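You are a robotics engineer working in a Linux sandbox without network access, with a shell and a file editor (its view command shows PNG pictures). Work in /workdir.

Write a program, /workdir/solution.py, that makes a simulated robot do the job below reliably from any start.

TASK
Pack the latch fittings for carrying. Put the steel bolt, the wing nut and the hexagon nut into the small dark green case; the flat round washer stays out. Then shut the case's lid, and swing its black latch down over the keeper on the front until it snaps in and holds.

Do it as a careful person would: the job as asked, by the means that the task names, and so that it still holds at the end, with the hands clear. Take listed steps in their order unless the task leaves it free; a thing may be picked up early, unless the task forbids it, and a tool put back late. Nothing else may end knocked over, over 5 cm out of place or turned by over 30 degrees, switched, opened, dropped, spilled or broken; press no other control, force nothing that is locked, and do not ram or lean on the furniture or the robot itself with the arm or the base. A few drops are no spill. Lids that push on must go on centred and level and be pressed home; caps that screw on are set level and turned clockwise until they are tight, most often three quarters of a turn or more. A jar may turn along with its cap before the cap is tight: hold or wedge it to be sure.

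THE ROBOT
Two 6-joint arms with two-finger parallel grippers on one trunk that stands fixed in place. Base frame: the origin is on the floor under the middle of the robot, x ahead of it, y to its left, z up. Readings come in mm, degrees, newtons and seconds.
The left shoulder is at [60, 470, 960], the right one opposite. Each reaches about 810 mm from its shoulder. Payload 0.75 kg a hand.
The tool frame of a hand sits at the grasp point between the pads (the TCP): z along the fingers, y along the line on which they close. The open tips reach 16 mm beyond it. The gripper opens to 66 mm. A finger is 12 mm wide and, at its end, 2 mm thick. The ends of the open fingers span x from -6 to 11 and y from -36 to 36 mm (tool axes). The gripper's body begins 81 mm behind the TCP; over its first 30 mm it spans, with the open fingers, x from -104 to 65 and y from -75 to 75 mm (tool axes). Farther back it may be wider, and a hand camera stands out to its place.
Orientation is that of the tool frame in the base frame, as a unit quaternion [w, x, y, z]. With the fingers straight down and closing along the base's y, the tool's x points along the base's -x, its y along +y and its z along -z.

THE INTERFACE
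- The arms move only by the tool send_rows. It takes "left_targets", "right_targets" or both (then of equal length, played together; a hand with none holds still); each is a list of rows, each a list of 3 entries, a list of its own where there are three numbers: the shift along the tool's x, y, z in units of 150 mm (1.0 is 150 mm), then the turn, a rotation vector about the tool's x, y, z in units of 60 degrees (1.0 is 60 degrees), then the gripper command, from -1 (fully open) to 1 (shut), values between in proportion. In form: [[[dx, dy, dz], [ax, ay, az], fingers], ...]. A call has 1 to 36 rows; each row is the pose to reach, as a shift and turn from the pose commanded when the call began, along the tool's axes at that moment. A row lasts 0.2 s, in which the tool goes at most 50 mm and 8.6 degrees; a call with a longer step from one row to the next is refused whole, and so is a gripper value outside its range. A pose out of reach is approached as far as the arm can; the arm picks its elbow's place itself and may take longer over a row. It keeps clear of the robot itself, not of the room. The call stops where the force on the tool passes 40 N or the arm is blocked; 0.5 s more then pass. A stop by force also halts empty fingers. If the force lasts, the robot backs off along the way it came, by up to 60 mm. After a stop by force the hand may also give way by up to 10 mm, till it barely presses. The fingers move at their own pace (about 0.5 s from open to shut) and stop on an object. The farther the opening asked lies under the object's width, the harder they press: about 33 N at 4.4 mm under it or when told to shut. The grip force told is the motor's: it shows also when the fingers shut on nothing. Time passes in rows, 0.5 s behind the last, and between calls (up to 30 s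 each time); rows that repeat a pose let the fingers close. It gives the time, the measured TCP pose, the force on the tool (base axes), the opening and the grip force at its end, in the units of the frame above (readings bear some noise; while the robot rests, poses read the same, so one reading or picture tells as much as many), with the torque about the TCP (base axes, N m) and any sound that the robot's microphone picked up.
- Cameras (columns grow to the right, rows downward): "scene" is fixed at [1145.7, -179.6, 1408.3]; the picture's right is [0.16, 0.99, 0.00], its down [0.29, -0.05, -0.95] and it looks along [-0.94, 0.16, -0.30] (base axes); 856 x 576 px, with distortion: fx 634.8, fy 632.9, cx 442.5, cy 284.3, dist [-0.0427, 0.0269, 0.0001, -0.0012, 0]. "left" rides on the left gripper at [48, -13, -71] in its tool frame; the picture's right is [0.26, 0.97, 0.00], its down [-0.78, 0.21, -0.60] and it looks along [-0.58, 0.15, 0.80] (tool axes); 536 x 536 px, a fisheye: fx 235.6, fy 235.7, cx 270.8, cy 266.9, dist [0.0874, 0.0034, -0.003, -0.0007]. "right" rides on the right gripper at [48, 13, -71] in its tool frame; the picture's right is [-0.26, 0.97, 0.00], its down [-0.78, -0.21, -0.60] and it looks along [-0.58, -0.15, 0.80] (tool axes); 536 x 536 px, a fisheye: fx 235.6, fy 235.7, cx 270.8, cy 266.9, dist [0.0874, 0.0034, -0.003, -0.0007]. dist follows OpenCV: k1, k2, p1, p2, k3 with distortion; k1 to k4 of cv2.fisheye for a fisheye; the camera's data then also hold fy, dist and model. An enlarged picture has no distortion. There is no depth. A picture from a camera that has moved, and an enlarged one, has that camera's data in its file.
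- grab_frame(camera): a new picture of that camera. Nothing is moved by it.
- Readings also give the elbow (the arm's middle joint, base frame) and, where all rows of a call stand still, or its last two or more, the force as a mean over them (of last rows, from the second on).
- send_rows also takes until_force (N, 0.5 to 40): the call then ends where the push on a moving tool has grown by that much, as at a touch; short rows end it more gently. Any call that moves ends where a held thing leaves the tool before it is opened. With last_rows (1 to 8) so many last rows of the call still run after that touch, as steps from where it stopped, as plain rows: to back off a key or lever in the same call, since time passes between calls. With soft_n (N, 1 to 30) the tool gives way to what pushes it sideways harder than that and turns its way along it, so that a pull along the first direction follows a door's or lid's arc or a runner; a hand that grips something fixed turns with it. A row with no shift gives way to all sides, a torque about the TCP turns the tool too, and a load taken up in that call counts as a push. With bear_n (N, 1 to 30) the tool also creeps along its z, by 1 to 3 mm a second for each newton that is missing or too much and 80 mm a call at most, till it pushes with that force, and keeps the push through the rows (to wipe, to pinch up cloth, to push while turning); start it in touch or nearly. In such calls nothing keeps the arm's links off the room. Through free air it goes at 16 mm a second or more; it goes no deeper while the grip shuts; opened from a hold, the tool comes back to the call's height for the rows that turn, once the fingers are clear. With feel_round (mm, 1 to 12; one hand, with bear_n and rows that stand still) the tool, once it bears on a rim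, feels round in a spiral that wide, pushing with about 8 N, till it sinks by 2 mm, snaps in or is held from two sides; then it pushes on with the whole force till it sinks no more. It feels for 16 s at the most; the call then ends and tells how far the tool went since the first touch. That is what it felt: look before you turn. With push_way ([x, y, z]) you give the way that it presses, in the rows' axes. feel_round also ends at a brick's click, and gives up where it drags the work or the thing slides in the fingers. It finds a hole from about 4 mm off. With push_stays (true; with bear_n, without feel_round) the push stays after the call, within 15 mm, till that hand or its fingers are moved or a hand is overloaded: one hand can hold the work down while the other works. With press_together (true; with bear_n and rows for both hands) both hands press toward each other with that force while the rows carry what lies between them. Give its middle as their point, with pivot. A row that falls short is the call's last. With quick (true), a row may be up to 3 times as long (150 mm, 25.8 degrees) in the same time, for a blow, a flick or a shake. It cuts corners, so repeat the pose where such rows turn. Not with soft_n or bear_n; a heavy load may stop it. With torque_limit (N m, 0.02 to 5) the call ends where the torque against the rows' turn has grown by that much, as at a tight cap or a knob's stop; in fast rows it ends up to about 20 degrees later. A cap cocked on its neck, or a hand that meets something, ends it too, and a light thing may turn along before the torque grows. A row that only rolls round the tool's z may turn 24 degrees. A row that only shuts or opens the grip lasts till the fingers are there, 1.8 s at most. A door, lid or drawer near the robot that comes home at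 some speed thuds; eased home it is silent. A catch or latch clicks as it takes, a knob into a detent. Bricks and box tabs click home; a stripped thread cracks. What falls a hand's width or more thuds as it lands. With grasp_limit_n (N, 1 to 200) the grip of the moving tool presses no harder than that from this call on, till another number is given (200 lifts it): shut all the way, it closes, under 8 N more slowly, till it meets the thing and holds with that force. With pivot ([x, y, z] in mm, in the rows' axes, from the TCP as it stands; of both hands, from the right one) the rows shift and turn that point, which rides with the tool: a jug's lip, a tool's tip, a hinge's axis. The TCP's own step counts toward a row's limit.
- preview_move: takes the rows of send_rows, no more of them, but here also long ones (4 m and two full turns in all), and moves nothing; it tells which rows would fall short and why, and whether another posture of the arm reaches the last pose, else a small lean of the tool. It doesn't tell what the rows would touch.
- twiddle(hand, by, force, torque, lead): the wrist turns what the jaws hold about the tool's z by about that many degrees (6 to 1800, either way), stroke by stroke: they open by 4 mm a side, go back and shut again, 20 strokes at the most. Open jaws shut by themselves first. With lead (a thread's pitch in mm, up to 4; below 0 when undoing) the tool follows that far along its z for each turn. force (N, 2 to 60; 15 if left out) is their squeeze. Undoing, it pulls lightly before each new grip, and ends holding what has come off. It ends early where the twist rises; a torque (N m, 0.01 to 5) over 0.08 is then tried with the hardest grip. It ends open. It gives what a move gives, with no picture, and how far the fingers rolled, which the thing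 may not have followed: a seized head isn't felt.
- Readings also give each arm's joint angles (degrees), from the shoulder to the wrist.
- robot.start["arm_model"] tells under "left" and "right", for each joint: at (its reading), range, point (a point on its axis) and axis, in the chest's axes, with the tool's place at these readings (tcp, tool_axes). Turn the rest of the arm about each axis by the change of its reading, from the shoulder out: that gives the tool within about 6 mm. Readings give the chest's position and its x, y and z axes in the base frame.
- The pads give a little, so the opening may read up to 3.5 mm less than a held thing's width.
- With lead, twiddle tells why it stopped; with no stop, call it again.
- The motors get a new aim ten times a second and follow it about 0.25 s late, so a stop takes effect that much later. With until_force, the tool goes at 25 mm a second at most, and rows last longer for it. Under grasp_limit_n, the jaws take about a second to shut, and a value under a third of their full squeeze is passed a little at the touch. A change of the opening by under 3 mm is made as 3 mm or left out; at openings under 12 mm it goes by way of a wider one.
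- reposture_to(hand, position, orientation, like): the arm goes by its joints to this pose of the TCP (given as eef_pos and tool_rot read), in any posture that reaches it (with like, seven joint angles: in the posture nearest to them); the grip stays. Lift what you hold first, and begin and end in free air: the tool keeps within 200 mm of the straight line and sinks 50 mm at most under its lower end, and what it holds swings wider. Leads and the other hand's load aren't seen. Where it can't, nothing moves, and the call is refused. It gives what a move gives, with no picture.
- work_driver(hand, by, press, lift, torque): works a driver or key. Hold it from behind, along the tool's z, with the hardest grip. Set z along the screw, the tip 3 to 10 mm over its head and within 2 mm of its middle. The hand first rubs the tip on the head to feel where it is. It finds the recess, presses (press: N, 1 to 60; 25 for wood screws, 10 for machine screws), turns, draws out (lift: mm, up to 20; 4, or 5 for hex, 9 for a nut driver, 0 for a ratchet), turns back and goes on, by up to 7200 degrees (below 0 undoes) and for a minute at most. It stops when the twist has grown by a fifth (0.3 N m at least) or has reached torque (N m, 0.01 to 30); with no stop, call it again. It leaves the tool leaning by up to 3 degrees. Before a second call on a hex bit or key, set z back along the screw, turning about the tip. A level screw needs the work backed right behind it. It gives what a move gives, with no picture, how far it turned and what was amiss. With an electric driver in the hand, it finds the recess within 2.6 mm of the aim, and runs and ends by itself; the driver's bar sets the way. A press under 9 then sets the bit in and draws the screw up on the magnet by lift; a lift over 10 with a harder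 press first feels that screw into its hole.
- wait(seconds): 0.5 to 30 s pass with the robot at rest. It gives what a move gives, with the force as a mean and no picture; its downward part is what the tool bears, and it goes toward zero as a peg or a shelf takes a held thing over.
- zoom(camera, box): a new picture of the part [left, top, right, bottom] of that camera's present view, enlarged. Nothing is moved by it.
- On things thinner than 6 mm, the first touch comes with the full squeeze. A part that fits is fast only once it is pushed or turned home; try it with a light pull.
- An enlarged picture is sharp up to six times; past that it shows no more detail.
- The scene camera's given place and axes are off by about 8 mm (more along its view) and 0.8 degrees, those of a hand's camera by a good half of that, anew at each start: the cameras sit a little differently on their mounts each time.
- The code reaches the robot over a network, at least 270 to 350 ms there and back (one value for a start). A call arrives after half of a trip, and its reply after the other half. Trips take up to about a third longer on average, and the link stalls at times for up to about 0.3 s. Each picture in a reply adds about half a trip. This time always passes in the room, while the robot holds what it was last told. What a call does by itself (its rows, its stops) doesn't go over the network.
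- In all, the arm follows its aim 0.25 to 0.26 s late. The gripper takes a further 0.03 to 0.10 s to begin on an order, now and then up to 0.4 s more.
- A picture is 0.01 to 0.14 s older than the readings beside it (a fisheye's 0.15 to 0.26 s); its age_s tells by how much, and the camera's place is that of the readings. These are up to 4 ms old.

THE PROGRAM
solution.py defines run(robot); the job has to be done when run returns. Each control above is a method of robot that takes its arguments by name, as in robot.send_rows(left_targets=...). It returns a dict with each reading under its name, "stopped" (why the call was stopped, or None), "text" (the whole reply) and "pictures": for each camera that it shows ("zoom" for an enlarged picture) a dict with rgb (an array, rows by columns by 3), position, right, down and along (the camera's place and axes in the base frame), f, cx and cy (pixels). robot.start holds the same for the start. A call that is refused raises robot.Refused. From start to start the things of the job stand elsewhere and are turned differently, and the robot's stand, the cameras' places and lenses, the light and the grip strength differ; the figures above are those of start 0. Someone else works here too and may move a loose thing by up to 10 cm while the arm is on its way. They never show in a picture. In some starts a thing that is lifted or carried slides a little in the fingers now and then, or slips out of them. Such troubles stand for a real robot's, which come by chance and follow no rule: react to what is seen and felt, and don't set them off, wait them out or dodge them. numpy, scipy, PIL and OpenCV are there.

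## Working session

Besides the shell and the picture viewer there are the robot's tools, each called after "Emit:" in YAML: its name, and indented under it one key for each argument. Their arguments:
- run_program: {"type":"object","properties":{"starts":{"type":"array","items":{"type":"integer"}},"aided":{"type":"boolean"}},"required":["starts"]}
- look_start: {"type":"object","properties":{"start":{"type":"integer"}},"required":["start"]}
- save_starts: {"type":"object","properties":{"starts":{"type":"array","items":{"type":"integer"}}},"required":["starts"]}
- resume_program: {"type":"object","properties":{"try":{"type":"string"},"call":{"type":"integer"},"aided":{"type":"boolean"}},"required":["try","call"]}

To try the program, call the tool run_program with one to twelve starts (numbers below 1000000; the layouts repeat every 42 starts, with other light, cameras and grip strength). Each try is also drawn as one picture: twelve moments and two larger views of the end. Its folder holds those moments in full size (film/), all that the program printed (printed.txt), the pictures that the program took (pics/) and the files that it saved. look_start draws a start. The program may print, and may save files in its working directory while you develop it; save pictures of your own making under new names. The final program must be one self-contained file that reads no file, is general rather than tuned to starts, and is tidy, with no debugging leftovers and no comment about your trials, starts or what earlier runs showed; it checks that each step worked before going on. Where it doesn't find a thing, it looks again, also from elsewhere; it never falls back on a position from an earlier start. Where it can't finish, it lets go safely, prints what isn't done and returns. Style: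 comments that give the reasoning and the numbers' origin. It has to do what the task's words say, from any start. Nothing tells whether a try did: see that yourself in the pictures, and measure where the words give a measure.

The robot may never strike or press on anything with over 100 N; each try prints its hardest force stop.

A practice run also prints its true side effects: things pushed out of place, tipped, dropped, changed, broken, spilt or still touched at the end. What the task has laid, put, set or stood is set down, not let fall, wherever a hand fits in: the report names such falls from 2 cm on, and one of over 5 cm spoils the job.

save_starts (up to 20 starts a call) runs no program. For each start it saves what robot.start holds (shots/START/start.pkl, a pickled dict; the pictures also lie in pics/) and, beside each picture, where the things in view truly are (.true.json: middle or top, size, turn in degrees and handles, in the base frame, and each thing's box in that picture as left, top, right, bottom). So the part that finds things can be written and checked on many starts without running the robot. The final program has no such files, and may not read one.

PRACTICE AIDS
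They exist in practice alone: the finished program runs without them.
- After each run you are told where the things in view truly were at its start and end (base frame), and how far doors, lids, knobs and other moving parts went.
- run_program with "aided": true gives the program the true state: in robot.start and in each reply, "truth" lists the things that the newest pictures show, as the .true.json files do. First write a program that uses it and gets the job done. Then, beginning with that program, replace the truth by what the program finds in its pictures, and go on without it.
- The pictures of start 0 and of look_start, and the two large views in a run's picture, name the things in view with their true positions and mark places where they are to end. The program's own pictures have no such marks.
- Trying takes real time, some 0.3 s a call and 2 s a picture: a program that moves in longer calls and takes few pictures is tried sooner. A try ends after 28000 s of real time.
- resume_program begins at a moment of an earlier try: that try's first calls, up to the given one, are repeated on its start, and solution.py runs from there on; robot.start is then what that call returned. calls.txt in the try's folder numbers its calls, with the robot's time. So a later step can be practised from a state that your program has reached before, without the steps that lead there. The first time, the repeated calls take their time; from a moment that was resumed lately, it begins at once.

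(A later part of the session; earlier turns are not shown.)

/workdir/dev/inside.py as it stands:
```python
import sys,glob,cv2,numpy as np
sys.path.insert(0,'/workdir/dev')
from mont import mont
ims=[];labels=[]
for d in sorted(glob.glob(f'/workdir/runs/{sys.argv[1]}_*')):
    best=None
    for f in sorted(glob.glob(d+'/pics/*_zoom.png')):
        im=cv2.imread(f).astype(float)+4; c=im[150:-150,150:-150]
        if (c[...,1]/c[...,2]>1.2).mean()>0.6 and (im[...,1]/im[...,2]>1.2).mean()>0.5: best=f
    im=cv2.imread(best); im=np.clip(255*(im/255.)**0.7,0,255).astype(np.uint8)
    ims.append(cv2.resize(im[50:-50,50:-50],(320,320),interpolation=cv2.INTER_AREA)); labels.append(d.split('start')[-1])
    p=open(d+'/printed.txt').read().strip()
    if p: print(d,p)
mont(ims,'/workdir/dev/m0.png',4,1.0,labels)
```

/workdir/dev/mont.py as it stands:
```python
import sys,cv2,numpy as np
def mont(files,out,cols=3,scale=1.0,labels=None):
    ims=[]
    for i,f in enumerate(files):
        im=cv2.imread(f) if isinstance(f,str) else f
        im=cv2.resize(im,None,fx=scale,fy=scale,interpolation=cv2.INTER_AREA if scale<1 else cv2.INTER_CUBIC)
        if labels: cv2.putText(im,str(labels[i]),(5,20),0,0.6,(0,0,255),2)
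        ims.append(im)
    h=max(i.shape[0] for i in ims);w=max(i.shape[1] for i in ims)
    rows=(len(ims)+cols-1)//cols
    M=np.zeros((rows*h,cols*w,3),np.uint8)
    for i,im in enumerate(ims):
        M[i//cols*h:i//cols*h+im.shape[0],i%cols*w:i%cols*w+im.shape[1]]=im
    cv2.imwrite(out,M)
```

```bash
cd /workdir && cut -c1-220 runs/058_start2033/calls.txt | sed -n 1,143p
```

```text
1 3.2 s send_rows
2 3.5 s grab_frame
3 7.3 s send_rows
4 7.7 s grab_frame
5 8.7 s zoom
6 11.8 s zoom
7 15.0 s zoom
8 18.5 s zoom
9 22.0 s zoom
10 25.4 s zoom
11 29.2 s zoom
12 35.0 s send_rows
13 35.4 s grab_frame
14 39.4 s send_rows
15 42.8 s send_rows
16 43.1 s grab_frame
17 44.0 s zoom
18 49.3 s send_rows
19 49.6 s grab_frame
20 62.7 s send_rows
21 63.0 s zoom
22 69.1 s send_rows
23 69.4 s zoom
24 76.0 s send_rows
25 77.2 s send_rows
26 79.5 s send_rows
27 80.6 s send_rows
28 82.3 s send_rows
29 84.1 s send_rows
30 93.6 s send_rows
31 93.9 s grab_frame
32 96.5 s send_rows
33 96.8 s grab_frame
34 99.1 s send_rows
35 101.8 s send_rows
36 103.0 s send_rows
37 104.3 s send_rows
38 105.6 s send_rows
39 107.2 s send_rows
40 109.7 s send_rows
41 133.0 s send_rows
42 136.5 s send_rows
43 141.6 s send_rows
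44 142.0 s grab_frame
45 143.6 s send_rows
46 144.9 s send_rows
47 146.2 s send_rows
48 148.2 s send_rows
49 151.1 s send_rows
50 154.2 s send_rows
51 155.9 s send_rows
52 158.1 s send_rows
53 158.4 s grab_frame
54 166.1 s send_rows
55 166.5 s zoom
56 173.4 s send_rows
57 174.7 s send_rows
58 175.9 s send_rows
59 178.4 s send_rows
60 179.4 s send_rows
61 181.1 s send_rows
62 182.3 s send_rows
63 183.4 s send_rows
64 185.1 s send_rows
65 187.1 s send_rows
66 200.4 s send_rows
67 204.2 s send_rows
68 204.6 s grab_frame
69 206.2 s send_rows
70 207.5 s send_rows
71 208.8 s send_rows
72 211.2 s send_rows
73 212.5 s send_rows
74 213.7 s send_rows
75 215.0 s send_rows
76 216.6 s send_rows
77 219.1 s send_rows
78 230.4 s send_rows
79 234.7 s send_rows
80 238.8 s send_rows
81 239.1 s zoom
82 243.1 s send_rows
83 245.5 s send_rows
84 246.6 s send_rows
85 248.4 s send_rows
86 250.5 s send_rows
87 261.7 s send_rows
88 267.2 s send_rows
89 267.5 s grab_frame
90 269.0 s send_rows
91 270.3 s send_rows
92 272.9 s send_rows
93 274.6 s send_rows
94 277.0 s send_rows
95 286.4 s send_rows
96 289.2 s send_rows
97 294.1 s send_rows
98 294.5 s grab_frame
99 295.1 s zoom
100 302.7 s send_rows
101 303.1 s grab_frame
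102 304.6 s send_rows
103 305.8 s send_rows
104 307.1 s send_rows
105 309.1 s send_rows
106 311.9 s send_rows
107 314.6 s send_rows
108 316.3 s send_rows
109 318.6 s send_rows
110 318.9 s grab_frame
111 337.2 s send_rows
112 338.3 s send_rows
113 338.6 s grab_frame
114 341.1 s send_rows
115 341.5 s grab_frame
116 343.0 s send_rows
117 344.3 s send_rows
118 345.5 s send_rows
119 347.2 s send_rows
120 354.7 s send_rows
121 362.4 s send_rows
122 365.2 s send_rows
123 365.5 s grab_frame
124 374.8 s send_rows
125 380.0 s send_rows
126 380.3 s grab_frame
127 383.2 s send_rows
128 384.5 s send_rows
129 390.4 s send_rows
130 390.8 s grab_frame
131 393.1 s send_rows
132 393.5 s grab_frame
133 398.6 s send_rows
134 400.3 s send_rows
135 401.9 s send_rows
136 403.6 s send_rows
137 405.2 s send_rows
138 407.2 s send_rows
139 409.2 s send_rows
140 410.7 s send_rows
141 413.3 s send_rows
142 418.6 s send_rows
143 424.8 s send_rows
```

View /workdir/runs/058_start2038/film.png

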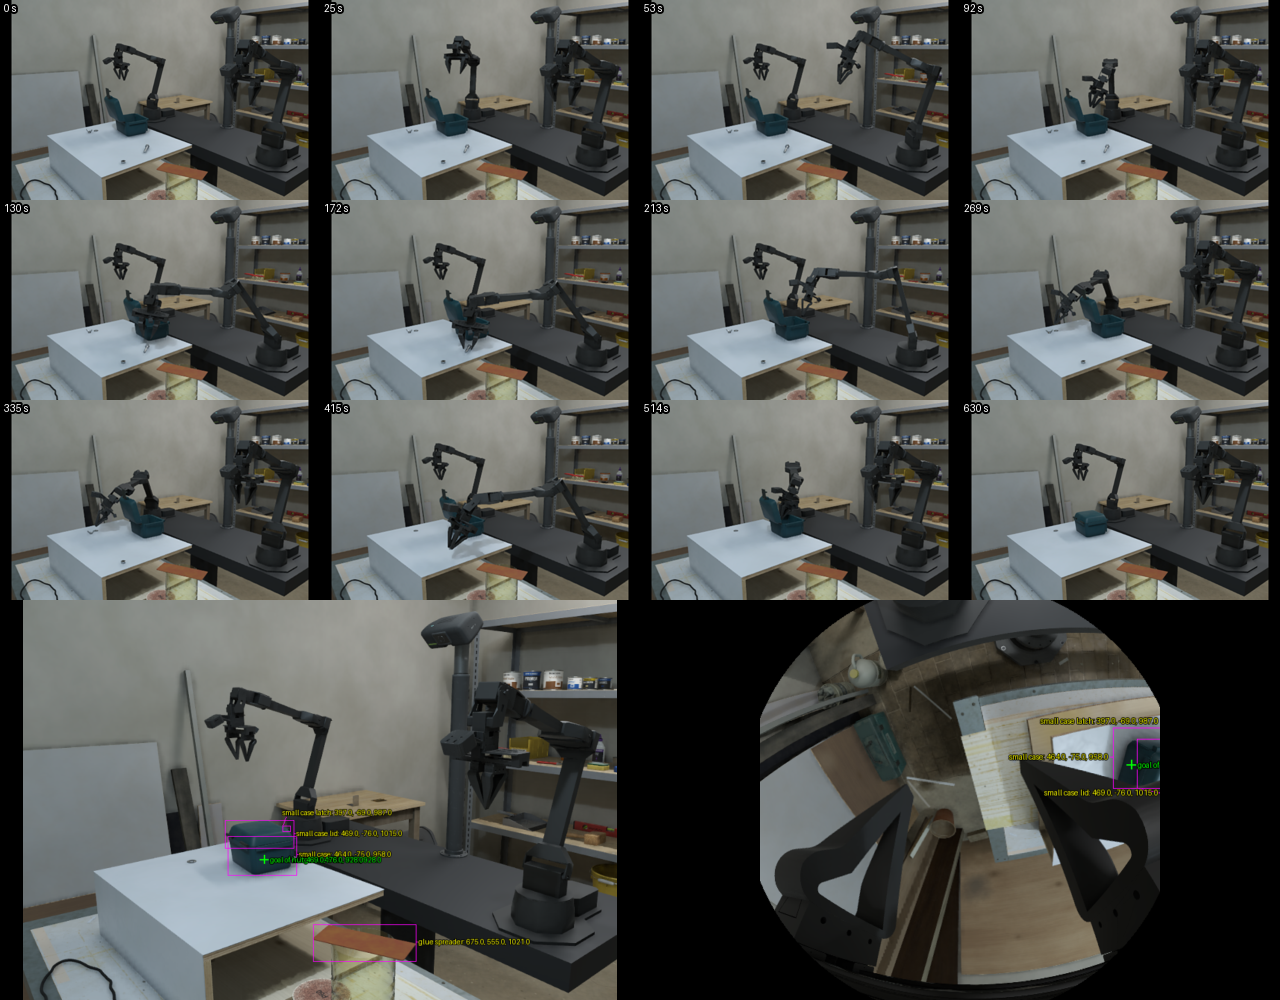

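Emit:
run_program:
  starts: [3025,3026,3028,3030,3033,3035,3038,3042,3045,3050,3056,3064]

```text
start 3025: the program ran to its end; ended at 405 s after 142 calls; force stops 0; side effects: none; picture: runs/059_start3025/film.png
truly, at the start (base frame, mm): bolt middle [405.0, 249.0, 930.0], turned -127.0 degrees; small case middle [475.0, 56.0, 958.0], turned -98.0 degrees; wing nut middle [516.0, -149.0, 931.0], turned -177.0 degrees; nut middle [464.0, 229.0, 925.0], turned 121.0 degrees; small case lid middle [577.0, 42.0, 1054.0], turned to 105.0 degrees (shut 0.0, open 105.0); small case latch middle [595.0, 40.0, 1139.0], turned to 80.0 degrees (shut 0.0, open 80.0); glue spreader middle [575.0, 655.0, 1021.0], turned -65.0 degrees; used sanding disc middle [535.0, 505.0, 851.0], turned -90.0 degrees; grinder pad middle [535.0, 505.0, 844.0], turned to 0.0 degrees (shut 0.0, open 360.0); cut-off glue bottle middle [575.0, 655.0, 885.0], turned -90.0 degrees
truly, at the end (base frame, mm): small case middle [473.0, 49.0, 958.0], turned -99.0 degrees; wing nut middle [494.0, 24.0, 935.0], turned -5.0 degrees; small case lid middle [477.0, 48.0, 1015.0], turned to -0.0 degrees (shut 0.0, open 105.0); small case latch middle [405.0, 60.0, 987.0], turned to -0.0 degrees (shut 0.0, open 80.0); glue spreader middle [575.0, 655.0, 1021.0], turned -65.0 degrees; used sanding disc middle [535.0, 505.0, 851.0], turned -90.0 degrees; cut-off glue bottle middle [575.0, 655.0, 885.0], turned -90.0 degrees
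truly, parts that move: small case lid turns from 0 (shut) to 105 (open) degrees: 105 at the start, -0 to 105 on the way, -0 at the end; small case latch turns from 0 (shut) to 80 (open) degrees: 80 at the start, -0 to 80 on the way, -0 at the end; grinder pad turns from 0 (shut) to 360 (open) degrees: 0 at the start, 0 to 0 on the way, 0 at the end

start 3026: the program ran to its end; ended at 400 s after 136 calls; force stops 0; side effects: none; picture: runs/059_start3026/film.png
truly, at the start (base frame, mm): bolt middle [381.0, 296.0, 930.0], turned 17.0 degrees; small case middle [446.0, 53.0, 958.0], turned -89.0 degrees; wing nut middle [430.0, -155.0, 931.0], turned -53.0 degrees; nut middle [617.0, 192.0, 925.0], turned 163.0 degrees; small case lid middle [549.0, 55.0, 1054.0], turned to 105.0 degrees (shut 0.0, open 105.0); small case latch middle [567.0, 55.0, 1139.0], turned to 80.0 degrees (shut 0.0, open 80.0); glue spreader middle [575.0, 655.0, 1021.0], turned -65.0 degrees; used sanding disc middle [535.0, 505.0, 851.0], turned -90.0 degrees; grinder pad middle [535.0, 505.0, 844.0], turned to 0.0 degrees (shut 0.0, open 360.0); cut-off glue bottle middle [575.0, 655.0, 885.0], turned -90.0 degrees
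truly, at the end (base frame, mm): bolt middle [434.0, 58.0, 934.0], turned 174.0 degrees; small case middle [437.0, 43.0, 958.0], turned -93.0 degrees; wing nut middle [451.0, 25.0, 935.0], turned 177.0 degrees; nut middle [473.0, 55.0, 929.0], turned -16.0 degrees; small case lid middle [442.0, 43.0, 1015.0], turned to -0.0 degrees (shut 0.0, open 105.0); small case latch middle [369.0, 47.0, 987.0], turned to -0.0 degrees (shut 0.0, open 80.0); glue spreader middle [575.0, 655.0, 1021.0], turned -65.0 degrees; used sanding disc middle [535.0, 505.0, 851.0], turned -90.0 degrees; grinder pad middle [535.0, 505.0, 844.0], turned to 0.0 degrees (shut 0.0, open 360.0); cut-off glue bottle middle [575.0, 655.0, 885.0], turned -90.0 degrees
truly, parts that move: small case lid turns from 0 (shut) to 105 (open) degrees: 105 at the start, -0 to 105 on the way, -0 at the end; small case latch turns from 0 (shut) to 80 (open) degrees: 80 at the start, -0 to 80 on the way, -0 at the end; grinder pad turns from 0 (shut) to 360 (open) degrees: 0 at the start, 0 to 0 on the way, 0 at the end

start 3028: the program ran to its end; ended at 347 s after 121 calls; force stops 0; side effects: none; picture: runs/059_start3028/film.png
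truly, at the start (base frame, mm): bolt middle [334.0, 219.0, 930.0], turned 100.0 degrees; small case middle [435.0, 0.0, 958.0], turned -90.0 degrees; wing nut middle [370.0, -228.0, 931.0], turned -48.0 degrees; nut middle [557.0, 179.0, 925.0], turned 141.0 degrees; small case lid middle [538.0, 0.0, 1054.0], turned to 105.0 degrees (shut 0.0, open 105.0); small case latch middle [556.0, 0.0, 1139.0], turned to 80.0 degrees (shut 0.0, open 80.0); glue spreader middle [575.0, 605.0, 1021.0], turned -65.0 degrees; used sanding disc middle [535.0, 455.0, 851.0], turned -90.0 degrees; grinder pad middle [535.0, 455.0, 844.0], turned to 0.0 degrees (shut 0.0, open 360.0); cut-off glue bottle middle [575.0, 605.0, 885.0], turned -90.0 degrees; washer middle [500.0, -160.0, 922.0], turned -90.0 degrees; laminate chip middle [390.0, -315.0, 751.0], turned -30.0 degrees; laminate chip middle [475.0, 535.0, 751.0], turned -65.0 degrees
truly, at the end (base frame, mm): small case middle [445.0, -4.0, 958.0], turned -91.0 degrees; small case lid middle [450.0, -4.0, 1015.0], turned to -0.0 degrees (shut 0.0, open 105.0); small case latch middle [377.0, -2.0, 987.0], turned to -0.0 degrees (shut 0.0, open 80.0); glue spreader middle [575.0, 605.0, 1021.0], turned -65.0 degrees; used sanding disc middle [535.0, 455.0, 851.0], turned -90.0 degrees; grinder pad middle [535.0, 455.0, 844.0], turned to 0.0 degrees (shut 0.0, open 360.0); cut-off glue bottle middle [575.0, 605.0, 885.0], turned -90.0 degrees; washer middle [500.0, -160.0, 922.0], turned -90.0 degrees; laminate chip middle [390.0, -315.0, 751.0], turned -30.0 degrees
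truly, parts that move: small case lid turns from 0 (shut) to 105 (open) degrees: 105 at the start, -0 to 105 on the way, -0 at the end; small case latch turns from 0 (shut) to 80 (open) degrees: 80 at the start, -0 to 80 on the way, -0 at the end; grinder pad turns from 0 (shut) to 360 (open) degrees: 0 at the start, 0 to 0 on the way, 0 at the end

start 3030: the program ran to its end; ended at 409 s after 144 calls; force stops 0; side effects: bit case was pushed out of place; picture: runs/059_start3030/film.png
truly, at the start (base frame, mm): bolt middle [398.0, 203.0, 930.0], turned 134.0 degrees; small case middle [421.0, 49.0, 958.0], turned -98.0 degrees; wing nut middle [378.0, -183.0, 931.0], turned -48.0 degrees; nut middle [340.0, 192.0, 925.0], turned 52.0 degrees; small case lid middle [523.0, 34.0, 1054.0], turned to 105.0 degrees (shut 0.0, open 105.0); small case latch middle [541.0, 31.0, 1139.0], turned to 80.0 degrees (shut 0.0, open 80.0); glue spreader middle [575.0, 655.0, 1021.0], turned -65.0 degrees; used sanding disc middle [535.0, 505.0, 851.0], turned -90.0 degrees; grinder pad middle [535.0, 505.0, 844.0], turned to 0.0 degrees (shut 0.0, open 360.0); cut-off glue bottle middle [575.0, 655.0, 885.0], turned -90.0 degrees
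truly, at the end (base frame, mm): small case middle [415.0, 99.0, 958.0], turned -81.0 degrees; small case lid middle [420.0, 100.0, 1015.0], turned to -0.0 degrees (shut 0.0, open 105.0); small case latch middle [347.0, 89.0, 987.0], turned to -0.0 degrees (shut 0.0, open 80.0); glue spreader middle [575.0, 655.0, 1021.0], turned -65.0 degrees; used sanding disc middle [535.0, 505.0, 851.0], turned -90.0 degrees; grinder pad middle [535.0, 505.0, 844.0], turned to 0.0 degrees (shut 0.0, open 360.0); cut-off glue bottle middle [575.0, 655.0, 885.0], turned -90.0 degrees
truly, parts that move: small case lid turns from 0 (shut) to 105 (open) degrees: 105 at the start, -0 to 105 on the way, -0 at the end; small case latch turns from 0 (shut) to 80 (open) degrees: 80 at the start, -0 to 80 on the way, -0 at the end; grinder pad turns from 0 (shut) to 360 (open) degrees: 0 at the start, 0 to 0 on the way, 0 at the end

start 3033: the program ran to its end; ended at 323 s after 103 calls; force stops 0; side effects: none; picture: runs/059_start3033/film.png
truly, at the start (base frame, mm): bolt middle [326.0, 267.0, 930.0], turned -37.0 degrees; small case middle [342.0, 99.0, 958.0], turned -94.0 degrees; wing nut middle [381.0, -109.0, 931.0], turned -75.0 degrees; nut middle [388.0, 219.0, 925.0], turned -155.0 degrees; small case lid middle [445.0, 92.0, 1054.0], turned to 105.0 degrees (shut 0.0, open 105.0); small case latch middle [463.0, 90.0, 1139.0], turned to 80.0 degrees (shut 0.0, open 80.0); glue spreader middle [575.0, 705.0, 1021.0], turned -65.0 degrees; used sanding disc middle [535.0, 555.0, 851.0], turned -90.0 degrees; grinder pad middle [535.0, 555.0, 844.0], turned to 0.0 degrees (shut 0.0, open 360.0)
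truly, at the end (base frame, mm): bolt middle [339.0, 85.0, 934.0], turned 172.0 degrees; small case middle [347.0, 103.0, 958.0], turned -94.0 degrees; wing nut middle [353.0, 125.0, 935.0], turned -162.0 degrees; nut middle [371.0, 108.0, 929.0], turned -64.0 degrees; small case lid middle [352.0, 102.0, 1015.0], turned to -0.0 degrees (shut 0.0, open 105.0); small case latch middle [279.0, 107.0, 987.0], turned to -0.0 degrees (shut 0.0, open 80.0); glue spreader middle [575.0, 705.0, 1021.0], turned -65.0 degrees
truly, parts that move: small case lid turns from 0 (shut) to 105 (open) degrees: 105 at the start, -0 to 105 on the way, -0 at the end; small case latch turns from 0 (shut) to 80 (open) degrees: 80 at the start, -0 to 80 on the way, -0 at the end; grinder pad turns from 0 (shut) to 360 (open) degrees: 0 at the start, 0 to 0 on the way, 0 at the end

start 3035: the program ran to its end; ended at 439 s after 152 calls; force stops 0; side effects: none; picture: runs/059_start3035/film.png
truly, at the start (base frame, mm): bolt middle [433.0, 245.0, 930.0], turned -127.0 degrees; small case middle [450.0, 68.0, 958.0], turned -98.0 degrees; wing nut middle [531.0, -142.0, 931.0], turned -133.0 degrees; nut middle [423.0, 327.0, 925.0], turned -90.0 degrees; small case lid middle [552.0, 54.0, 1054.0], turned to 105.0 degrees (shut 0.0, open 105.0); small case latch middle [570.0, 51.0, 1139.0], turned to 80.0 degrees (shut 0.0, open 80.0); glue spreader middle [575.0, 655.0, 1021.0], turned -65.0 degrees; used sanding disc middle [535.0, 505.0, 851.0], turned -90.0 degrees; grinder pad middle [535.0, 505.0, 844.0], turned to 0.0 degrees (shut 0.0, open 360.0); cut-off glue bottle middle [575.0, 655.0, 885.0], turned -90.0 degrees
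truly, at the end (base frame, mm): small case middle [450.0, 60.0, 958.0], turned -97.0 degrees; small case lid middle [455.0, 60.0, 1015.0], turned to -0.0 degrees (shut 0.0, open 105.0); small case latch middle [382.0, 69.0, 987.0], turned to -0.0 degrees (shut 0.0, open 80.0); glue spreader middle [575.0, 655.0, 1021.0], turned -65.0 degrees; cut-off glue bottle middle [575.0, 655.0, 885.0], turned -90.0 degrees
truly, parts that move: small case lid turns from 0 (shut) to 105 (open) degrees: 105 at the start, -0 to 105 on the way, -0 at the end; small case latch turns from 0 (shut) to 80 (open) degrees: 80 at the start, -0 to 80 on the way, -0 at the end; grinder pad turns from 0 (shut) to 360 (open) degrees: 0 at the start, 0 to 0 on the way, 0 at the end

start 3038: the program ran to its end; ended at 447 s after 156 calls; force stops 0; side effects: none; picture: runs/059_start3038/film.png
truly, at the start (base frame, mm): bolt middle [419.0, 256.0, 930.0], turned 81.0 degrees; small case middle [458.0, 74.0, 958.0], turned -90.0 degrees; wing nut middle [355.0, -145.0, 931.0], turned -136.0 degrees; nut middle [532.0, 271.0, 925.0], turned -179.0 degrees; small case lid middle [561.0, 73.0, 1054.0], turned to 105.0 degrees (shut 0.0, open 105.0); small case latch middle [579.0, 73.0, 1139.0], turned to 80.0 degrees (shut 0.0, open 80.0); glue spreader middle [625.0, 655.0, 1021.0], turned -65.0 degrees; used sanding disc middle [585.0, 505.0, 851.0], turned -90.0 degrees; grinder pad middle [585.0, 505.0, 844.0], turned to 0.0 degrees (shut 0.0, open 360.0)
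truly, at the end (base frame, mm): small case middle [458.0, 61.0, 958.0], turned -93.0 degrees; small case lid middle [463.0, 61.0, 1015.0], turned to -0.0 degrees (shut 0.0, open 105.0); small case latch middle [390.0, 64.0, 987.0], turned to -0.0 degrees (shut 0.0, open 80.0); used sanding disc middle [585.0, 505.0, 851.0], turned -90.0 degrees; grinder pad middle [585.0, 505.0, 844.0], turned to 0.0 degrees (shut 0.0, open 360.0)
truly, parts that move: small case lid turns from 0 (shut) to 105 (open) degrees: 105 at the start, -0 to 105 on the way, -0 at the end; small case latch turns from 0 (shut) to 80 (open) degrees: 80 at the start, -0 to 80 on the way, -0 at the end; grinder pad turns from 0 (shut) to 360 (open) degrees: 0 at the start, 0 to 0 on the way, 0 at the end

start 3042: the program ran to its end; ended at 442 s after 152 calls; force stops 0; side effects: none; picture: runs/059_start3042/film.png
truly, at the start (base frame, mm): bolt middle [463.0, 277.0, 930.0], turned -71.0 degrees; small case middle [451.0, 28.0, 958.0], turned -91.0 degrees; wing nut middle [408.0, -185.0, 931.0], turned -64.0 degrees; nut middle [522.0, 283.0, 925.0], turned 97.0 degrees; small case lid middle [554.0, 26.0, 1054.0], turned to 105.0 degrees (shut 0.0, open 105.0); small case latch middle [572.0, 26.0, 1139.0], turned to 80.0 degrees (shut 0.0, open 80.0); glue spreader middle [625.0, 605.0, 1021.0], turned -65.0 degrees; used sanding disc middle [585.0, 455.0, 851.0], turned -90.0 degrees; grinder pad middle [585.0, 455.0, 844.0], turned to 0.0 degrees (shut 0.0, open 360.0); cut-off glue bottle middle [625.0, 605.0, 885.0], turned -90.0 degrees
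truly, at the end (base frame, mm): bolt middle [458.0, 24.0, 932.0], turned -13.0 degrees; small case middle [447.0, 21.0, 958.0], turned -95.0 degrees; wing nut middle [460.0, 3.0, 935.0], turned 164.0 degrees; nut middle [486.0, 2.0, 933.0], turned -35.0 degrees; small case lid middle [452.0, 21.0, 1015.0], turned to -0.0 degrees (shut 0.0, open 105.0); small case latch middle [379.0, 27.0, 987.0], turned to -0.0 degrees (shut 0.0, open 80.0); glue spreader middle [625.0, 605.0, 1021.0], turned -65.0 degrees; used sanding disc middle [585.0, 455.0, 851.0], turned -90.0 degrees; grinder pad middle [585.0, 455.0, 844.0], turned to 0.0 degrees (shut 0.0, open 360.0); cut-off glue bottle middle [625.0, 605.0, 885.0], turned -90.0 degrees
truly, parts that move: small case lid turns from 0 (shut) to 105 (open) degrees: 105 at the start, -0 to 105 on the way, -0 at the end; small case latch turns from 0 (shut) to 80 (open) degrees: 80 at the start, -0 to 80 on the way, -0 at the end; grinder pad turns from 0 (shut) to 360 (open) degrees: 0 at the start, 0 to 0 on the way, 0 at the end

start 3045: the program ran to its end; ended at 417 s after 153 calls; force stops 0; side effects: none; picture: runs/059_start3045/film.png
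truly, at the start (base frame, mm): bolt middle [466.0, 53.0, 930.0], turned -27.0 degrees; small case middle [527.0, -88.0, 958.0], turned -95.0 degrees; wing nut middle [349.0, -224.0, 931.0], turned 122.0 degrees; nut middle [582.0, 155.0, 925.0], turned 106.0 degrees; small case lid middle [629.0, -97.0, 1054.0], turned to 105.0 degrees (shut 0.0, open 105.0); small case latch middle [648.0, -99.0, 1139.0], turned to 80.0 degrees (shut 0.0, open 80.0); glue spreader middle [625.0, 505.0, 1021.0], turned -65.0 degrees; cut-off glue bottle middle [625.0, 505.0, 885.0], turned -90.0 degrees; used sanding disc middle [585.0, 355.0, 851.0], turned -90.0 degrees; laminate chip middle [440.0, -415.0, 751.0], turned -30.0 degrees; grinder pad middle [585.0, 355.0, 844.0], turned to 0.0 degrees (shut 0.0, open 360.0)
truly, at the end (base frame, mm): small case middle [515.0, -79.0, 958.0], turned -92.0 degrees; small case lid middle [520.0, -80.0, 1015.0], turned to -0.0 degrees (shut 0.0, open 105.0); small case latch middle [447.0, -77.0, 987.0], turned to -0.0 degrees (shut 0.0, open 80.0); glue spreader middle [625.0, 505.0, 1021.0], turned -65.0 degrees; washer middle [550.0, -260.0, 922.0], turned -90.0 degrees; laminate chip middle [440.0, -415.0, 751.0], turned -30.0 degrees; cut-off glue bottle middle [625.0, 505.0, 885.0], turned -90.0 degrees
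truly, parts that move: small case lid turns from 0 (shut) to 105 (open) degrees: 105 at the start, -0 to 105 on the way, -0 at the end; small case latch turns from 0 (shut) to 80 (open) degrees: 80 at the start, -0 to 80 on the way, -0 at the end; grinder pad turns from 0 (shut) to 360 (open) degrees: 0 at the start, 0 to 0 on the way, 0 at the end

start 3050: the program ran to its end; ended at 389 s after 144 calls; force stops 0; side effects: none; picture: runs/059_start3050/film.png
truly, at the start (base frame, mm): bolt middle [396.0, 312.0, 930.0], turned -3.0 degrees; small case middle [515.0, 81.0, 958.0], turned -86.0 degrees; wing nut middle [491.0, -59.0, 931.0], turned 3.0 degrees; nut middle [340.0, 224.0, 925.0], turned 166.0 degrees; small case lid middle [618.0, 88.0, 1054.0], turned to 105.0 degrees (shut 0.0, open 105.0); small case latch middle [636.0, 89.0, 1139.0], turned to 80.0 degrees (shut 0.0, open 80.0); glue spreader middle [575.0, 655.0, 1021.0], turned -65.0 degrees; used sanding disc middle [535.0, 505.0, 851.0], turned -90.0 degrees; grinder pad middle [535.0, 505.0, 844.0], turned to 0.0 degrees (shut 0.0, open 360.0); cut-off glue bottle middle [575.0, 655.0, 885.0], turned -90.0 degrees
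truly, at the end (base frame, mm): bolt middle [512.0, 94.0, 933.0], turned -158.0 degrees; small case middle [504.0, 78.0, 958.0], turned -84.0 degrees; wing nut middle [519.0, 58.0, 935.0], turned -177.0 degrees; nut middle [487.0, 65.0, 929.0], turned 68.0 degrees; small case lid middle [509.0, 79.0, 1015.0], turned to -0.0 degrees (shut 0.0, open 105.0); small case latch middle [437.0, 71.0, 987.0], turned to -0.0 degrees (shut 0.0, open 80.0); glue spreader middle [575.0, 655.0, 1021.0], turned -65.0 degrees; cut-off glue bottle middle [575.0, 655.0, 885.0], turned -90.0 degrees
truly, parts that move: small case lid turns from 0 (shut) to 105 (open) degrees: 105 at the start, -0 to 105 on the way, -0 at the end; small case latch turns from 0 (shut) to 80 (open) degrees: 80 at the start, -0 to 80 on the way, -0 at the end; grinder pad turns from 0 (shut) to 360 (open) degrees: 0 at the start, 0 to 0 on the way, 0 at the end

start 3056: the program ran to its end; ended at 497 s after 175 calls; force stops 0; side effects: none; picture: runs/059_start3056/film.png
truly, at the start (base frame, mm): bolt middle [466.0, 311.0, 930.0], turned 174.0 degrees; small case middle [429.0, 144.0, 958.0], turned -90.0 degrees; wing nut middle [350.0, -129.0, 931.0], turned -157.0 degrees; nut middle [545.0, 152.0, 925.0], turned -140.0 degrees; small case lid middle [532.0, 145.0, 1054.0], turned to 105.0 degrees (shut 0.0, open 105.0); small case latch middle [550.0, 145.0, 1139.0], turned to 80.0 degrees (shut 0.0, open 80.0); glue spreader middle [625.0, 655.0, 1021.0], turned -65.0 degrees; used sanding disc middle [585.0, 505.0, 851.0], turned -90.0 degrees; grinder pad middle [585.0, 505.0, 844.0], turned to 0.0 degrees (shut 0.0, open 360.0)
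truly, at the end (base frame, mm): small case middle [426.0, 126.0, 958.0], turned -91.0 degrees; small case lid middle [431.0, 126.0, 1015.0], turned to -0.0 degrees (shut 0.0, open 105.0); small case latch middle [358.0, 127.0, 987.0], turned to -0.0 degrees (shut 0.0, open 80.0)
truly, parts that move: small case lid turns from 0 (shut) to 105 (open) degrees: 105 at the start, -0 to 105 on the way, -0 at the end; small case latch turns from 0 (shut) to 80 (open) degrees: 80 at the start, -0 to 80 on the way, -0 at the end; grinder pad turns from 0 (shut) to 360 (open) degrees: 0 at the start, 0 to 0 on the way, 0 at the end

start 3064: the program ran to its end; ended at 445 s after 156 calls; force stops 0; side effects: none; picture: runs/059_start3064/film.png
truly, at the start (base frame, mm): bolt middle [398.0, 194.0, 930.0], turned 82.0 degrees; small case middle [447.0, 42.0, 958.0], turned -86.0 degrees; wing nut middle [495.0, -203.0, 931.0], turned -98.0 degrees; nut middle [591.0, 232.0, 925.0], turned 124.0 degrees; small case lid middle [550.0, 49.0, 1054.0], turned to 105.0 degrees (shut 0.0, open 105.0); small case latch middle [568.0, 50.0, 1139.0], turned to 80.0 degrees (shut 0.0, open 80.0); glue spreader middle [625.0, 605.0, 1021.0], turned -65.0 degrees; used sanding disc middle [585.0, 455.0, 851.0], turned -90.0 degrees; grinder pad middle [585.0, 455.0, 844.0], turned to 0.0 degrees (shut 0.0, open 360.0)
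truly, at the end (base frame, mm): bolt middle [434.0, 34.0, 933.0], turned -168.0 degrees; small case middle [445.0, 28.0, 958.0], turned -84.0 degrees; wing nut middle [462.0, 11.0, 935.0], turned -167.0 degrees; nut middle [432.0, 22.0, 933.0], turned -174.0 degrees; small case lid middle [450.0, 28.0, 1015.0], turned to -0.0 degrees (shut 0.0, open 105.0); small case latch middle [377.0, 21.0, 987.0], turned to -0.0 degrees (shut 0.0, open 80.0)
truly, parts that move: small case lid turns from 0 (shut) to 105 (open) degrees: 105 at the start, -0 to 105 on the way, -0 at the end; small case latch turns from 0 (shut) to 80 (open) degrees: 80 at the start, -0 to 80 on the way, -0 at the end; grinder pad turns from 0 (shut) to 360 (open) degrees: 0 at the start, 0 to 0 on the way, 0 at the end
```

View /workdir/runs/059_start3030/film.png

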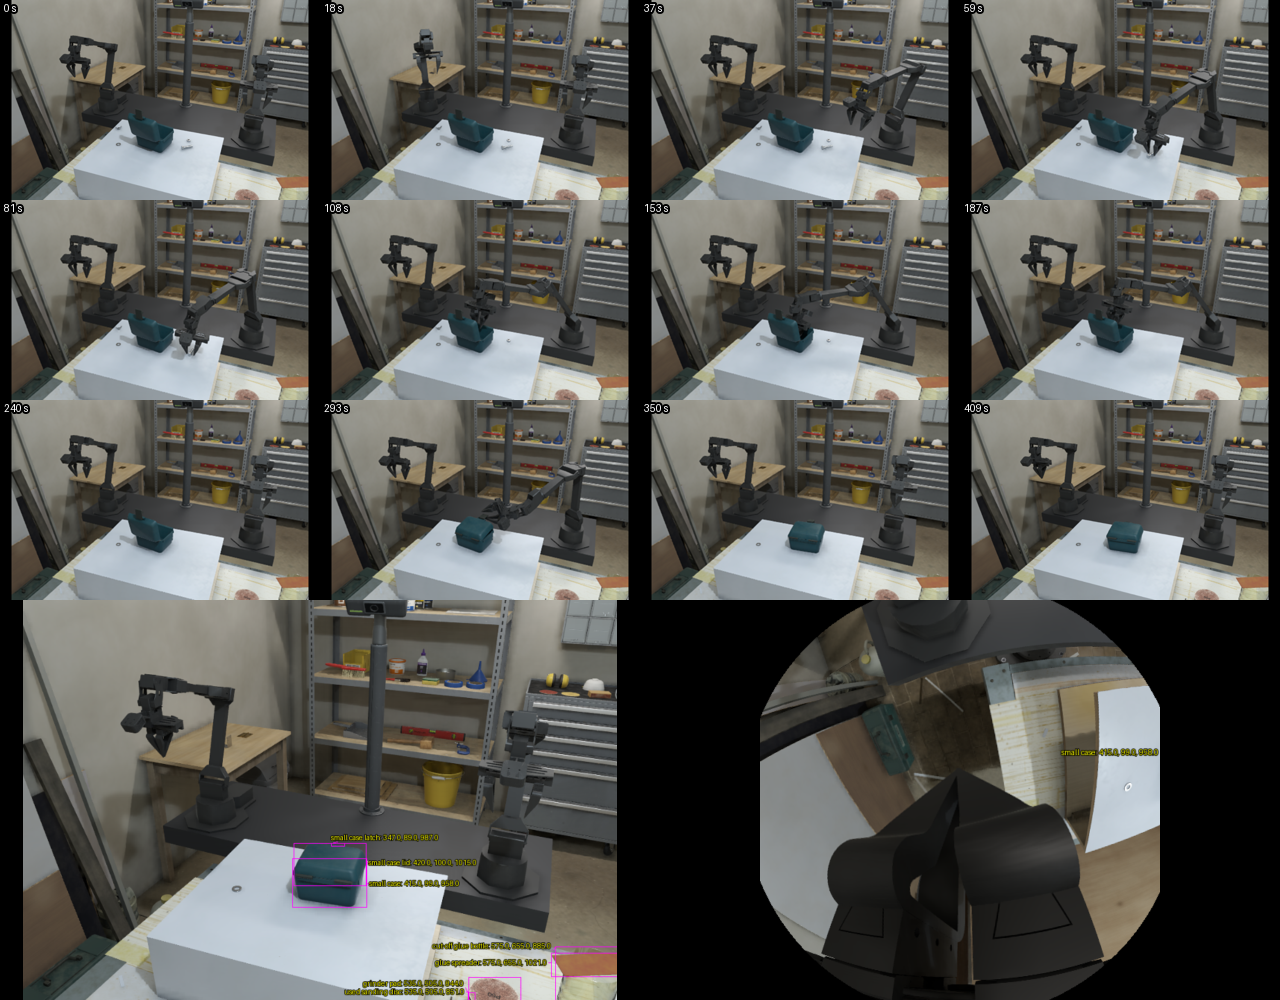

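```bash
cd /workdir && cat runs/059_start*/printed.txt; python dev/inside.py 059; sed -n 90,150p runs/059_start3030/calls.txt; ls runs/059_start3030/pics runs/059_start3030/film; wc -l src/*
```

```text
90 243.5 s grab_frame
91 244.4 s zoom
92 246.6 s zoom
93 248.9 s zoom
94 251.2 s zoom
95 254.1 s zoom
96 256.9 s zoom
97 273.3 s send_rows
98 280.8 s send_rows
99 281.1 s grab_frame
100 283.6 s send_rows
101 283.9 s grab_frame
102 285.8 s send_rows
103 293.4 s send_rows
104 301.0 s send_rows
105 303.6 s send_rows
106 304.0 s grab_frame
107 312.5 s send_rows
108 318.4 s send_rows
109 318.7 s grab_frame
110 321.8 s send_rows
111 323.1 s send_rows
112 324.3 s send_rows
113 329.6 s send_rows
114 329.9 s grab_frame
115 332.0 s send_rows
116 332.3 s grab_frame
117 336.4 s send_rows
118 336.7 s grab_frame
119 338.5 s send_rows
120 341.1 s send_rows
121 344.4 s send_rows
122 350.1 s send_rows
123 358.3 s send_rows
124 358.6 s grab_frame
125 361.7 s send_rows
126 362.9 s send_rows
127 364.2 s send_rows
128 370.7 s send_rows
129 371.0 s grab_frame
130 373.5 s send_rows
131 373.8 s grab_frame
132 375.3 s send_rows
133 380.2 s send_rows
134 381.8 s send_rows
135 383.5 s send_rows
136 385.1 s send_rows
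137 386.7 s send_rows
138 388.3 s send_rows
139 390.4 s send_rows
140 392.2 s send_rows
141 393.6 s send_rows
142 396.3 s send_rows
143 401.4 s send_rows
144 408.6 s send_rows
runs/059_start3030/film:
00_0s.png
01_18s.png
02_37s.png
03_59s.png
04_81s.png
05_108s.png
06_153s.png
07_187s.png
08_240s.png
09_293s.png
10_350s.png
11_409s.png

runs/059_start3030/pics:
000_left.json
000_left.png
000_right.json
000_right.png
000_scene.json
000_scene.png
002_right.json
002_right.png
005_right.json
005_right.png
006_zoom.json
006_zoom.png
007_zoom.json
007_zoom.png
008_zoom.json
008_zoom.png
010_zoom.json
010_zoom.png
011_zoom.json
011_zoom.png
012_zoom.json
012_zoom.png
014_zoom.json
014_zoom.png
017_right.json
017_right.png
021_left.json
021_left.png
022_zoom.json
022_zoom.png
025_left.json
025_left.png
028_zoom.json
028_zoom.png
029_left.json
029_left.png
030_zoom.json
030_zoom.png
033_zoom.json
033_zoom.png
042_left.json
042_left.png
043_zoom.json
043_zoom.png
046_zoom.json
046_zoom.png
056_left.json
056_left.png
066_zoom.json
066_zoom.png
076_left.json
076_left.png
085_zoom.json
085_zoom.png
094_left.json
094_left.png
102_left.json
102_left.png
103_zoom.json
103_zoom.png
106_left.json
106_left.png
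107_zoom.json
107_zoom.png
108_zoom.json
108_zoom.png
109_zoom.json
109_zoom.png
110_zoom.json
110_zoom.png
111_zoom.json
111_zoom.png
115_right.json
115_right.png
116_zoom.json
116_zoom.png
117_zoom.json
117_zoom.png
118_zoom.json
118_zoom.png
119_zoom.json
119_zoom.png
120_zoom.json
120_zoom.png
122_zoom.json
122_zoom.png
126_left.json
126_left.png
128_left.json
128_left.png
134_left.json
134_left.png
138_right.json
138_right.png
144_left.json
144_left.png
146_left.json
146_left.png
148_left.json
148_left.png
155_left.json
155_left.png
161_right.json
161_right.png
163_right.json
163_right.png
    14 src/a_doc.txt
   243 src/a_geometry.py
   223 src/b_vision.py
   258 src/b_x_parts.py
   136 src/c_room.py
   177 src/c_x_plan.py
    79 src/c_y_close.py
   220 src/d_robot.py
   440 src/e_job.py
   111 src/f_close.py
    16 src/g_main.py
  1917 total
```

```bash
cd /workdir && cat src/f_close.py src/c_y_close.py src/g_main.py
```

```text
class Closer(Packer):
    """Shuts the case and latches it."""

    @property
    def latched(self):
        return self.lid == 0 and any("click" in sound for sound in self.link.sounds)

    def latch_plan(self):
        """The backing and the push, with the hands in their easier roles."""
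        plans = [(Backing(hand, self.case), LatchPush(other, self.case))
                 for hand, other in (("left", "right"), ("right", "left"))]
        return min(plans, key=lambda plan: plan[0].cost + plan[1].cost)

    def face_pusher(self):
        """A hand that meets the latch aslant has little force there and can snag it. So a case that
        stands far to one side is turned toward that hand while its wall can still be gripped: by about
        half of the 30 degrees allowed, and drawn nearer by as much as latching pushes it away."""
        for _ in range(3):
            azimuth, start = self.latch_plan()[1].azimuth, self.case_place
            change = np.array([-10, 0, 16 * np.sign(azimuth)]) - self.slid
            note("face", round(azimuth), change)
            if abs(azimuth) < 28 or slide_cost(start, start + change, self.loose.values())[0] > 5 or self.slide(change):
                return

    def shut_lid(self):
        self.face_pusher()
        for _ in range(5):
            sweep = min((LidSweep(hand, self.case) for hand in SHOULDER), key=lambda sweep: sweep.cost)
            note("sweep", sweep.hand, round(sweep.cost, 1), round(sweep.free), round(sweep.slack), sweep.values)
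            if sweep.possible:
                self.sweep_lid(sweep)
            if self.lid == 0:
                return
        raise Unfinished("the lid would not shut")

    def sweep_lid(self, sweep):
        arm = self.use(sweep.hand)
        arm.opening = FULL_GAP
        if not self.approach(arm, sweep.pose(LID_OPEN, 70)):
            return
        before = self.case @ sweep.pose(LID_OPEN, 70)
        arm.glide(self.case @ sweep.pose(LID_OPEN))
        if not self.case_stays(arm):
            arm.glide(before)
            return
        arm.settle(self.case @ sweep.pose(LID_OPEN), 3)
        arm.set_opening(sweep.OPENING)
        # The lid hangs on the lower finger and lands some 7 degrees early; it is eased home at 2 degrees a second.
        for angles in (np.r_[LID_OPEN - 2:21:-3, 20:13:-1.5], np.r_[13:1:-0.4, 1:-2.5:-1]):
            arm.follow([arm.aim(self.case @ sweep.pose(lid)) for lid in angles])
        arm.glide(self.case @ sweep.pose(-2, 80), 50)
        self.check_case(arm, lids=(0, LID_OPEN))       # by its weight the lid rests at one end or the other

    def latch_lid(self):
        self.link.sounds.clear()
        for _ in range(8):
            backing, push = self.latch_plan()
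            note("latch", backing.hand, [(round(p.cost, 1), round(p.free), round(p.slack)) for p in (backing, push)])
            if backing.possible and push.possible:
                self.snap(backing, push)
            if self.latched:
                return
        raise Unfinished("the latch did not click")

    def snap(self, backing, push):
        """One hand backs the case while the other swings the latch down and presses it in."""
        backer, pusher = self.use(backing.hand), self.arms[push.hand]
        backer.opening, pusher.opening = FULL_GAP, 0
        if not self.approach(backer, backing.pose(12, 110)):
            return
        backer.glide(self.case @ backing.pose(12))
        backer.settle(self.case @ backing.pose(5), 3)
        self.use(backing.hand, push.hand)
        if self.approach(pusher, push.pose(LATCH_OPEN, 15).shifted([-50, 0, 15])):
            pusher.glide(self.case @ push.pose(LATCH_OPEN, 8))
            if self.case_stays(pusher):
                # The latch swings freely until its hook meets the keeper, at 6 degrees.
                pusher.settle(self.case @ push.pose(LATCH_OPEN, 4), 3)
                pusher.follow([pusher.aim(self.case @ push.pose(latch)) for latch in np.arange(LATCH_OPEN, 7, -4)], rest=1)
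                self.latch = 0
                self.squeeze(pusher, backer)
            pusher.glide(pusher.pose.shifted(self.case.R @ [-45, 0, 10]))
        backer.glide(backer.pose.shifted(12 * self.case.R[:, 0]))
        backer.glide(backer.pose.shifted(self.case.R @ [0, 80 * backer.side, 40]))
        self.use()

    def squeeze(self, pusher, backer):
        """Presses from both sides, ever harder, until the latch clicks. A catch takes up to 25 N, and of
        the force asked for some three quarters arrive. Once friction holds the tips, they also pull the
        latch down, and at last slide to its very edge. Both hands creep toward the pusher's side
        meanwhile, which keeps the joints' friction in a known direction and its reading low."""
        inward, aside, rows = self.case.R[:, 0], self.case.R[:, 1] * pusher.side, np.arange(44)
        forces, pulls = np.interp(rows, [3, 31], [0, 36]), np.interp(rows, [12, 31, 43], [0, 7, 18])
        shifts = np.outer(0.4 * (rows + 1), aside)
        ramps = {pusher: pusher.pressing(shifts, np.outer(forces + 2, inward) - np.outer(pulls, UP)),
                 backer: backer.pressing(shifts, np.outer(0.9 * forces, -inward - 0.2 * UP))}
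        span = (backer.pose.p - pusher.pose.p) @ inward
        for done in range(0, len(forces), 4):
            closed_in = span - (backer.pose.p - pusher.pose.p) @ inward
            if self.latched or closed_in > 24:      # hands that close in so far haven't the latch between them
                break
            why = self.link.send({arm: ramp[done:done + 4] for arm, ramp in ramps.items()})
            note("  squeeze", round(forces[done + 3]), *[(self.case.into(a.pose.out(TIP)).round(), np.round(self.link.readings[a.hand + "_ft_force"])) for a in ramps], REC.state())
            if why:
                return
        # Both let up together, or the one left pressing would shove the case away.
        slack = {arm: arm.command.twist_to(arm.pressing([np.zeros(3)], [np.zeros(3)])[0]) for arm in ramps}
        self.link.send({arm: [arm.command.nudged(share * twist) for share in eased(6)] for arm, twist in slack.items()})
        note("  released", *[(self.case.into(a.pose.out(TIP)).round(), np.round(self.link.readings[a.hand + "_ft_force"])) for a in ramps], REC.state())


class LidSweep:
    """How a hand shuts the lid. The open latch stands out from the lid like a handle: the fingers come
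    from the side, lie above and under it and ride with it, so that the lid can't fall."""
    OPENING = 42.0

    def __init__(self, hand, case):
        self.hand, self.side, self.case = hand, np.sign(SHOULDER[hand][1]), case
        self.points = hand_points(self.OPENING)
        self.rooms = {lid: Room(case, lid, None) for lid in (LID_OPEN, 70, 35, -4)}
        square = np.array([20.0, 10, -15, 15])
        self.cost = self.arrange(cheapest(self.arrange, [(10, 70), (0, 35), (-35, 0), (0, 38)], [square], tries=100))
        self.possible = self.free > 5 and self.slack > 3

    def pose(self, lid, back=0.0):
        """The tool's pose in the case's frame at an angle of the lid, `back` mm withdrawn."""
        toward_hinge, toward_top = (np.interp(lid, [0, LID_OPEN], pair) for pair in self.values.reshape(2, 2))
        R = turn([0, 0, self.side * toward_hinge]) @ turn([-self.side * (90 + toward_top), 0, 0]) @ DOWN
        return lid_frame(lid) @ at_tip([-93, 0, 84] + (6 - back) * R[:, 2], R)

    def arrange(self, values):
        self.values = values
        way = [(LID_OPEN, 60), *((lid, 0) for lid in np.linspace(LID_OPEN, -4, 12)), (0, 30), (0, 60)]
        self.free = min(freedom(self.hand, self.case @ self.pose(lid, back)) for lid, back in way)
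        self.slack = min(room.slack(self.case @ self.pose(lid), self.points) for lid, room in self.rooms.items())
        return burden(self.free, self.slack, 14) + 0.5 * np.sum((values / [70, 35, 45, 35]) ** 2)


class LatchPush:
    """How a hand's shut fingertips swing the latch down and press on it from the front."""

    def __init__(self, hand, case):
        self.hand, self.side, self.case, self.room = hand, np.sign(SHOULDER[hand][1]), case, Room(case, 0, None)
        self.points = hand_points(0)
        self.cost = self.arrange(cheapest(self.arrange, [(-60, 60), (45, 75), (-30, 30)], tries=100))
        self.possible = self.free > 5 and self.slack > 0

    def pose(self, latch, off=0.0):
        """The pose in the case's frame, `off` mm before the latch's face. The tips begin well up the
        latch, where they can't miss it, and end near its lower edge, where they have the most leverage.
        They keep 6 mm beyond its middle, since they creep toward their own side while they press."""
        frame = latch_frame(0, latch)
        lead = ((FINGERTIP - TIP) @ self.R.T @ frame.R[:, 0]).max()
        return at_tip(frame.out([-71 - lead - off, -6 * self.side, np.interp(latch, [0, LATCH_OPEN], [47, 57])]), self.R)

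    def arrange(self, values):
        azimuth, tilt, roll = values
        self.R, self.azimuth = pointing(azimuth, tilt, roll), azimuth
        poses = [self.case @ self.pose(latch, off) for latch, off in ((LATCH_OPEN, 25), (0, 0), (0, -35), (0, 45))]
        self.free = min(freedom(self.hand, pose) for pose in poses)
        self.slack = self.room.slack(poses[1], self.points)
        return burden(self.free, self.slack, 8) + (azimuth / 50) ** 2 + ((tilt - 62) / 25) ** 2 + (roll / 60) ** 2


class Backing:
    """How a hand backs the case, which is too light to stay put while its latch is pressed in. The hand
    comes from the side, wide open for the sake of reach, and lays its farther fingertip behind the back
    wall, under the hinge and in line with the latch."""

    def __init__(self, hand, case):
        self.hand, self.side, self.case, self.room = hand, np.sign(SHOULDER[hand][1]), case, Room(case, 0, 0)
        self.points = hand_points(FULL_GAP)
        self.cost = self.arrange(cheapest(self.arrange, [(-10, 45), (45, 92), (30, 110), (0, 30), (45, 64)], tries=200))
        self.possible = self.free > 5 and self.slack > 2

    def pose(self, off, back=0.0):
        """The pose in the case's frame, `off` mm behind the wall and `back` mm withdrawn."""
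        return self.touch.shifted([off, 0, 0] - back * self.touch.R[:, 2] * [0, 1, 1])

    def arrange(self, values):
        hook, tilt, roll, aside, height = values
        R = pointing(-self.side * (90 + hook), tilt, -self.side * roll)
        finger = np.sign(R[0, 1]) * FULL_GAP / 2
        lead = ((FINGERTIP - TIP) @ R[0]).max()
        self.touch = at_tip([64 + lead, self.side * aside, height] - finger * R[:, 1], R)
        self.free = min(freedom(self.hand, self.case @ self.pose(off, back)) for off, back in ((6, -10), (10, 60)))
        self.slack = self.room.slack(self.case @ self.pose(8), self.points)
        return burden(self.free, self.slack, 7) + (aside / 18) ** 2 + ((height - 52) / 14) ** 2


def run(robot):
    job = Closer(robot)
    steps = [("finding the things", job.survey), ("packing the fittings", job.pack_all),
             ("shutting the lid", job.shut_lid), ("snapping the latch in", job.latch_lid)]
    try:
        while steps:
            steps[0][1]()
            del steps[0]
    except Exception as trouble:        # whatever the cause, the hands must still get clear
        print(f"Stopped: {trouble}. Not done: {', '.join(name for name, _ in steps)}.")
    try:
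        job.use()       # a step that ends early has laid down what it held; the hands go back to their rest
    except robot.Refused as trouble:
        print(f"The hands could not go back to their rest: {trouble}")
```

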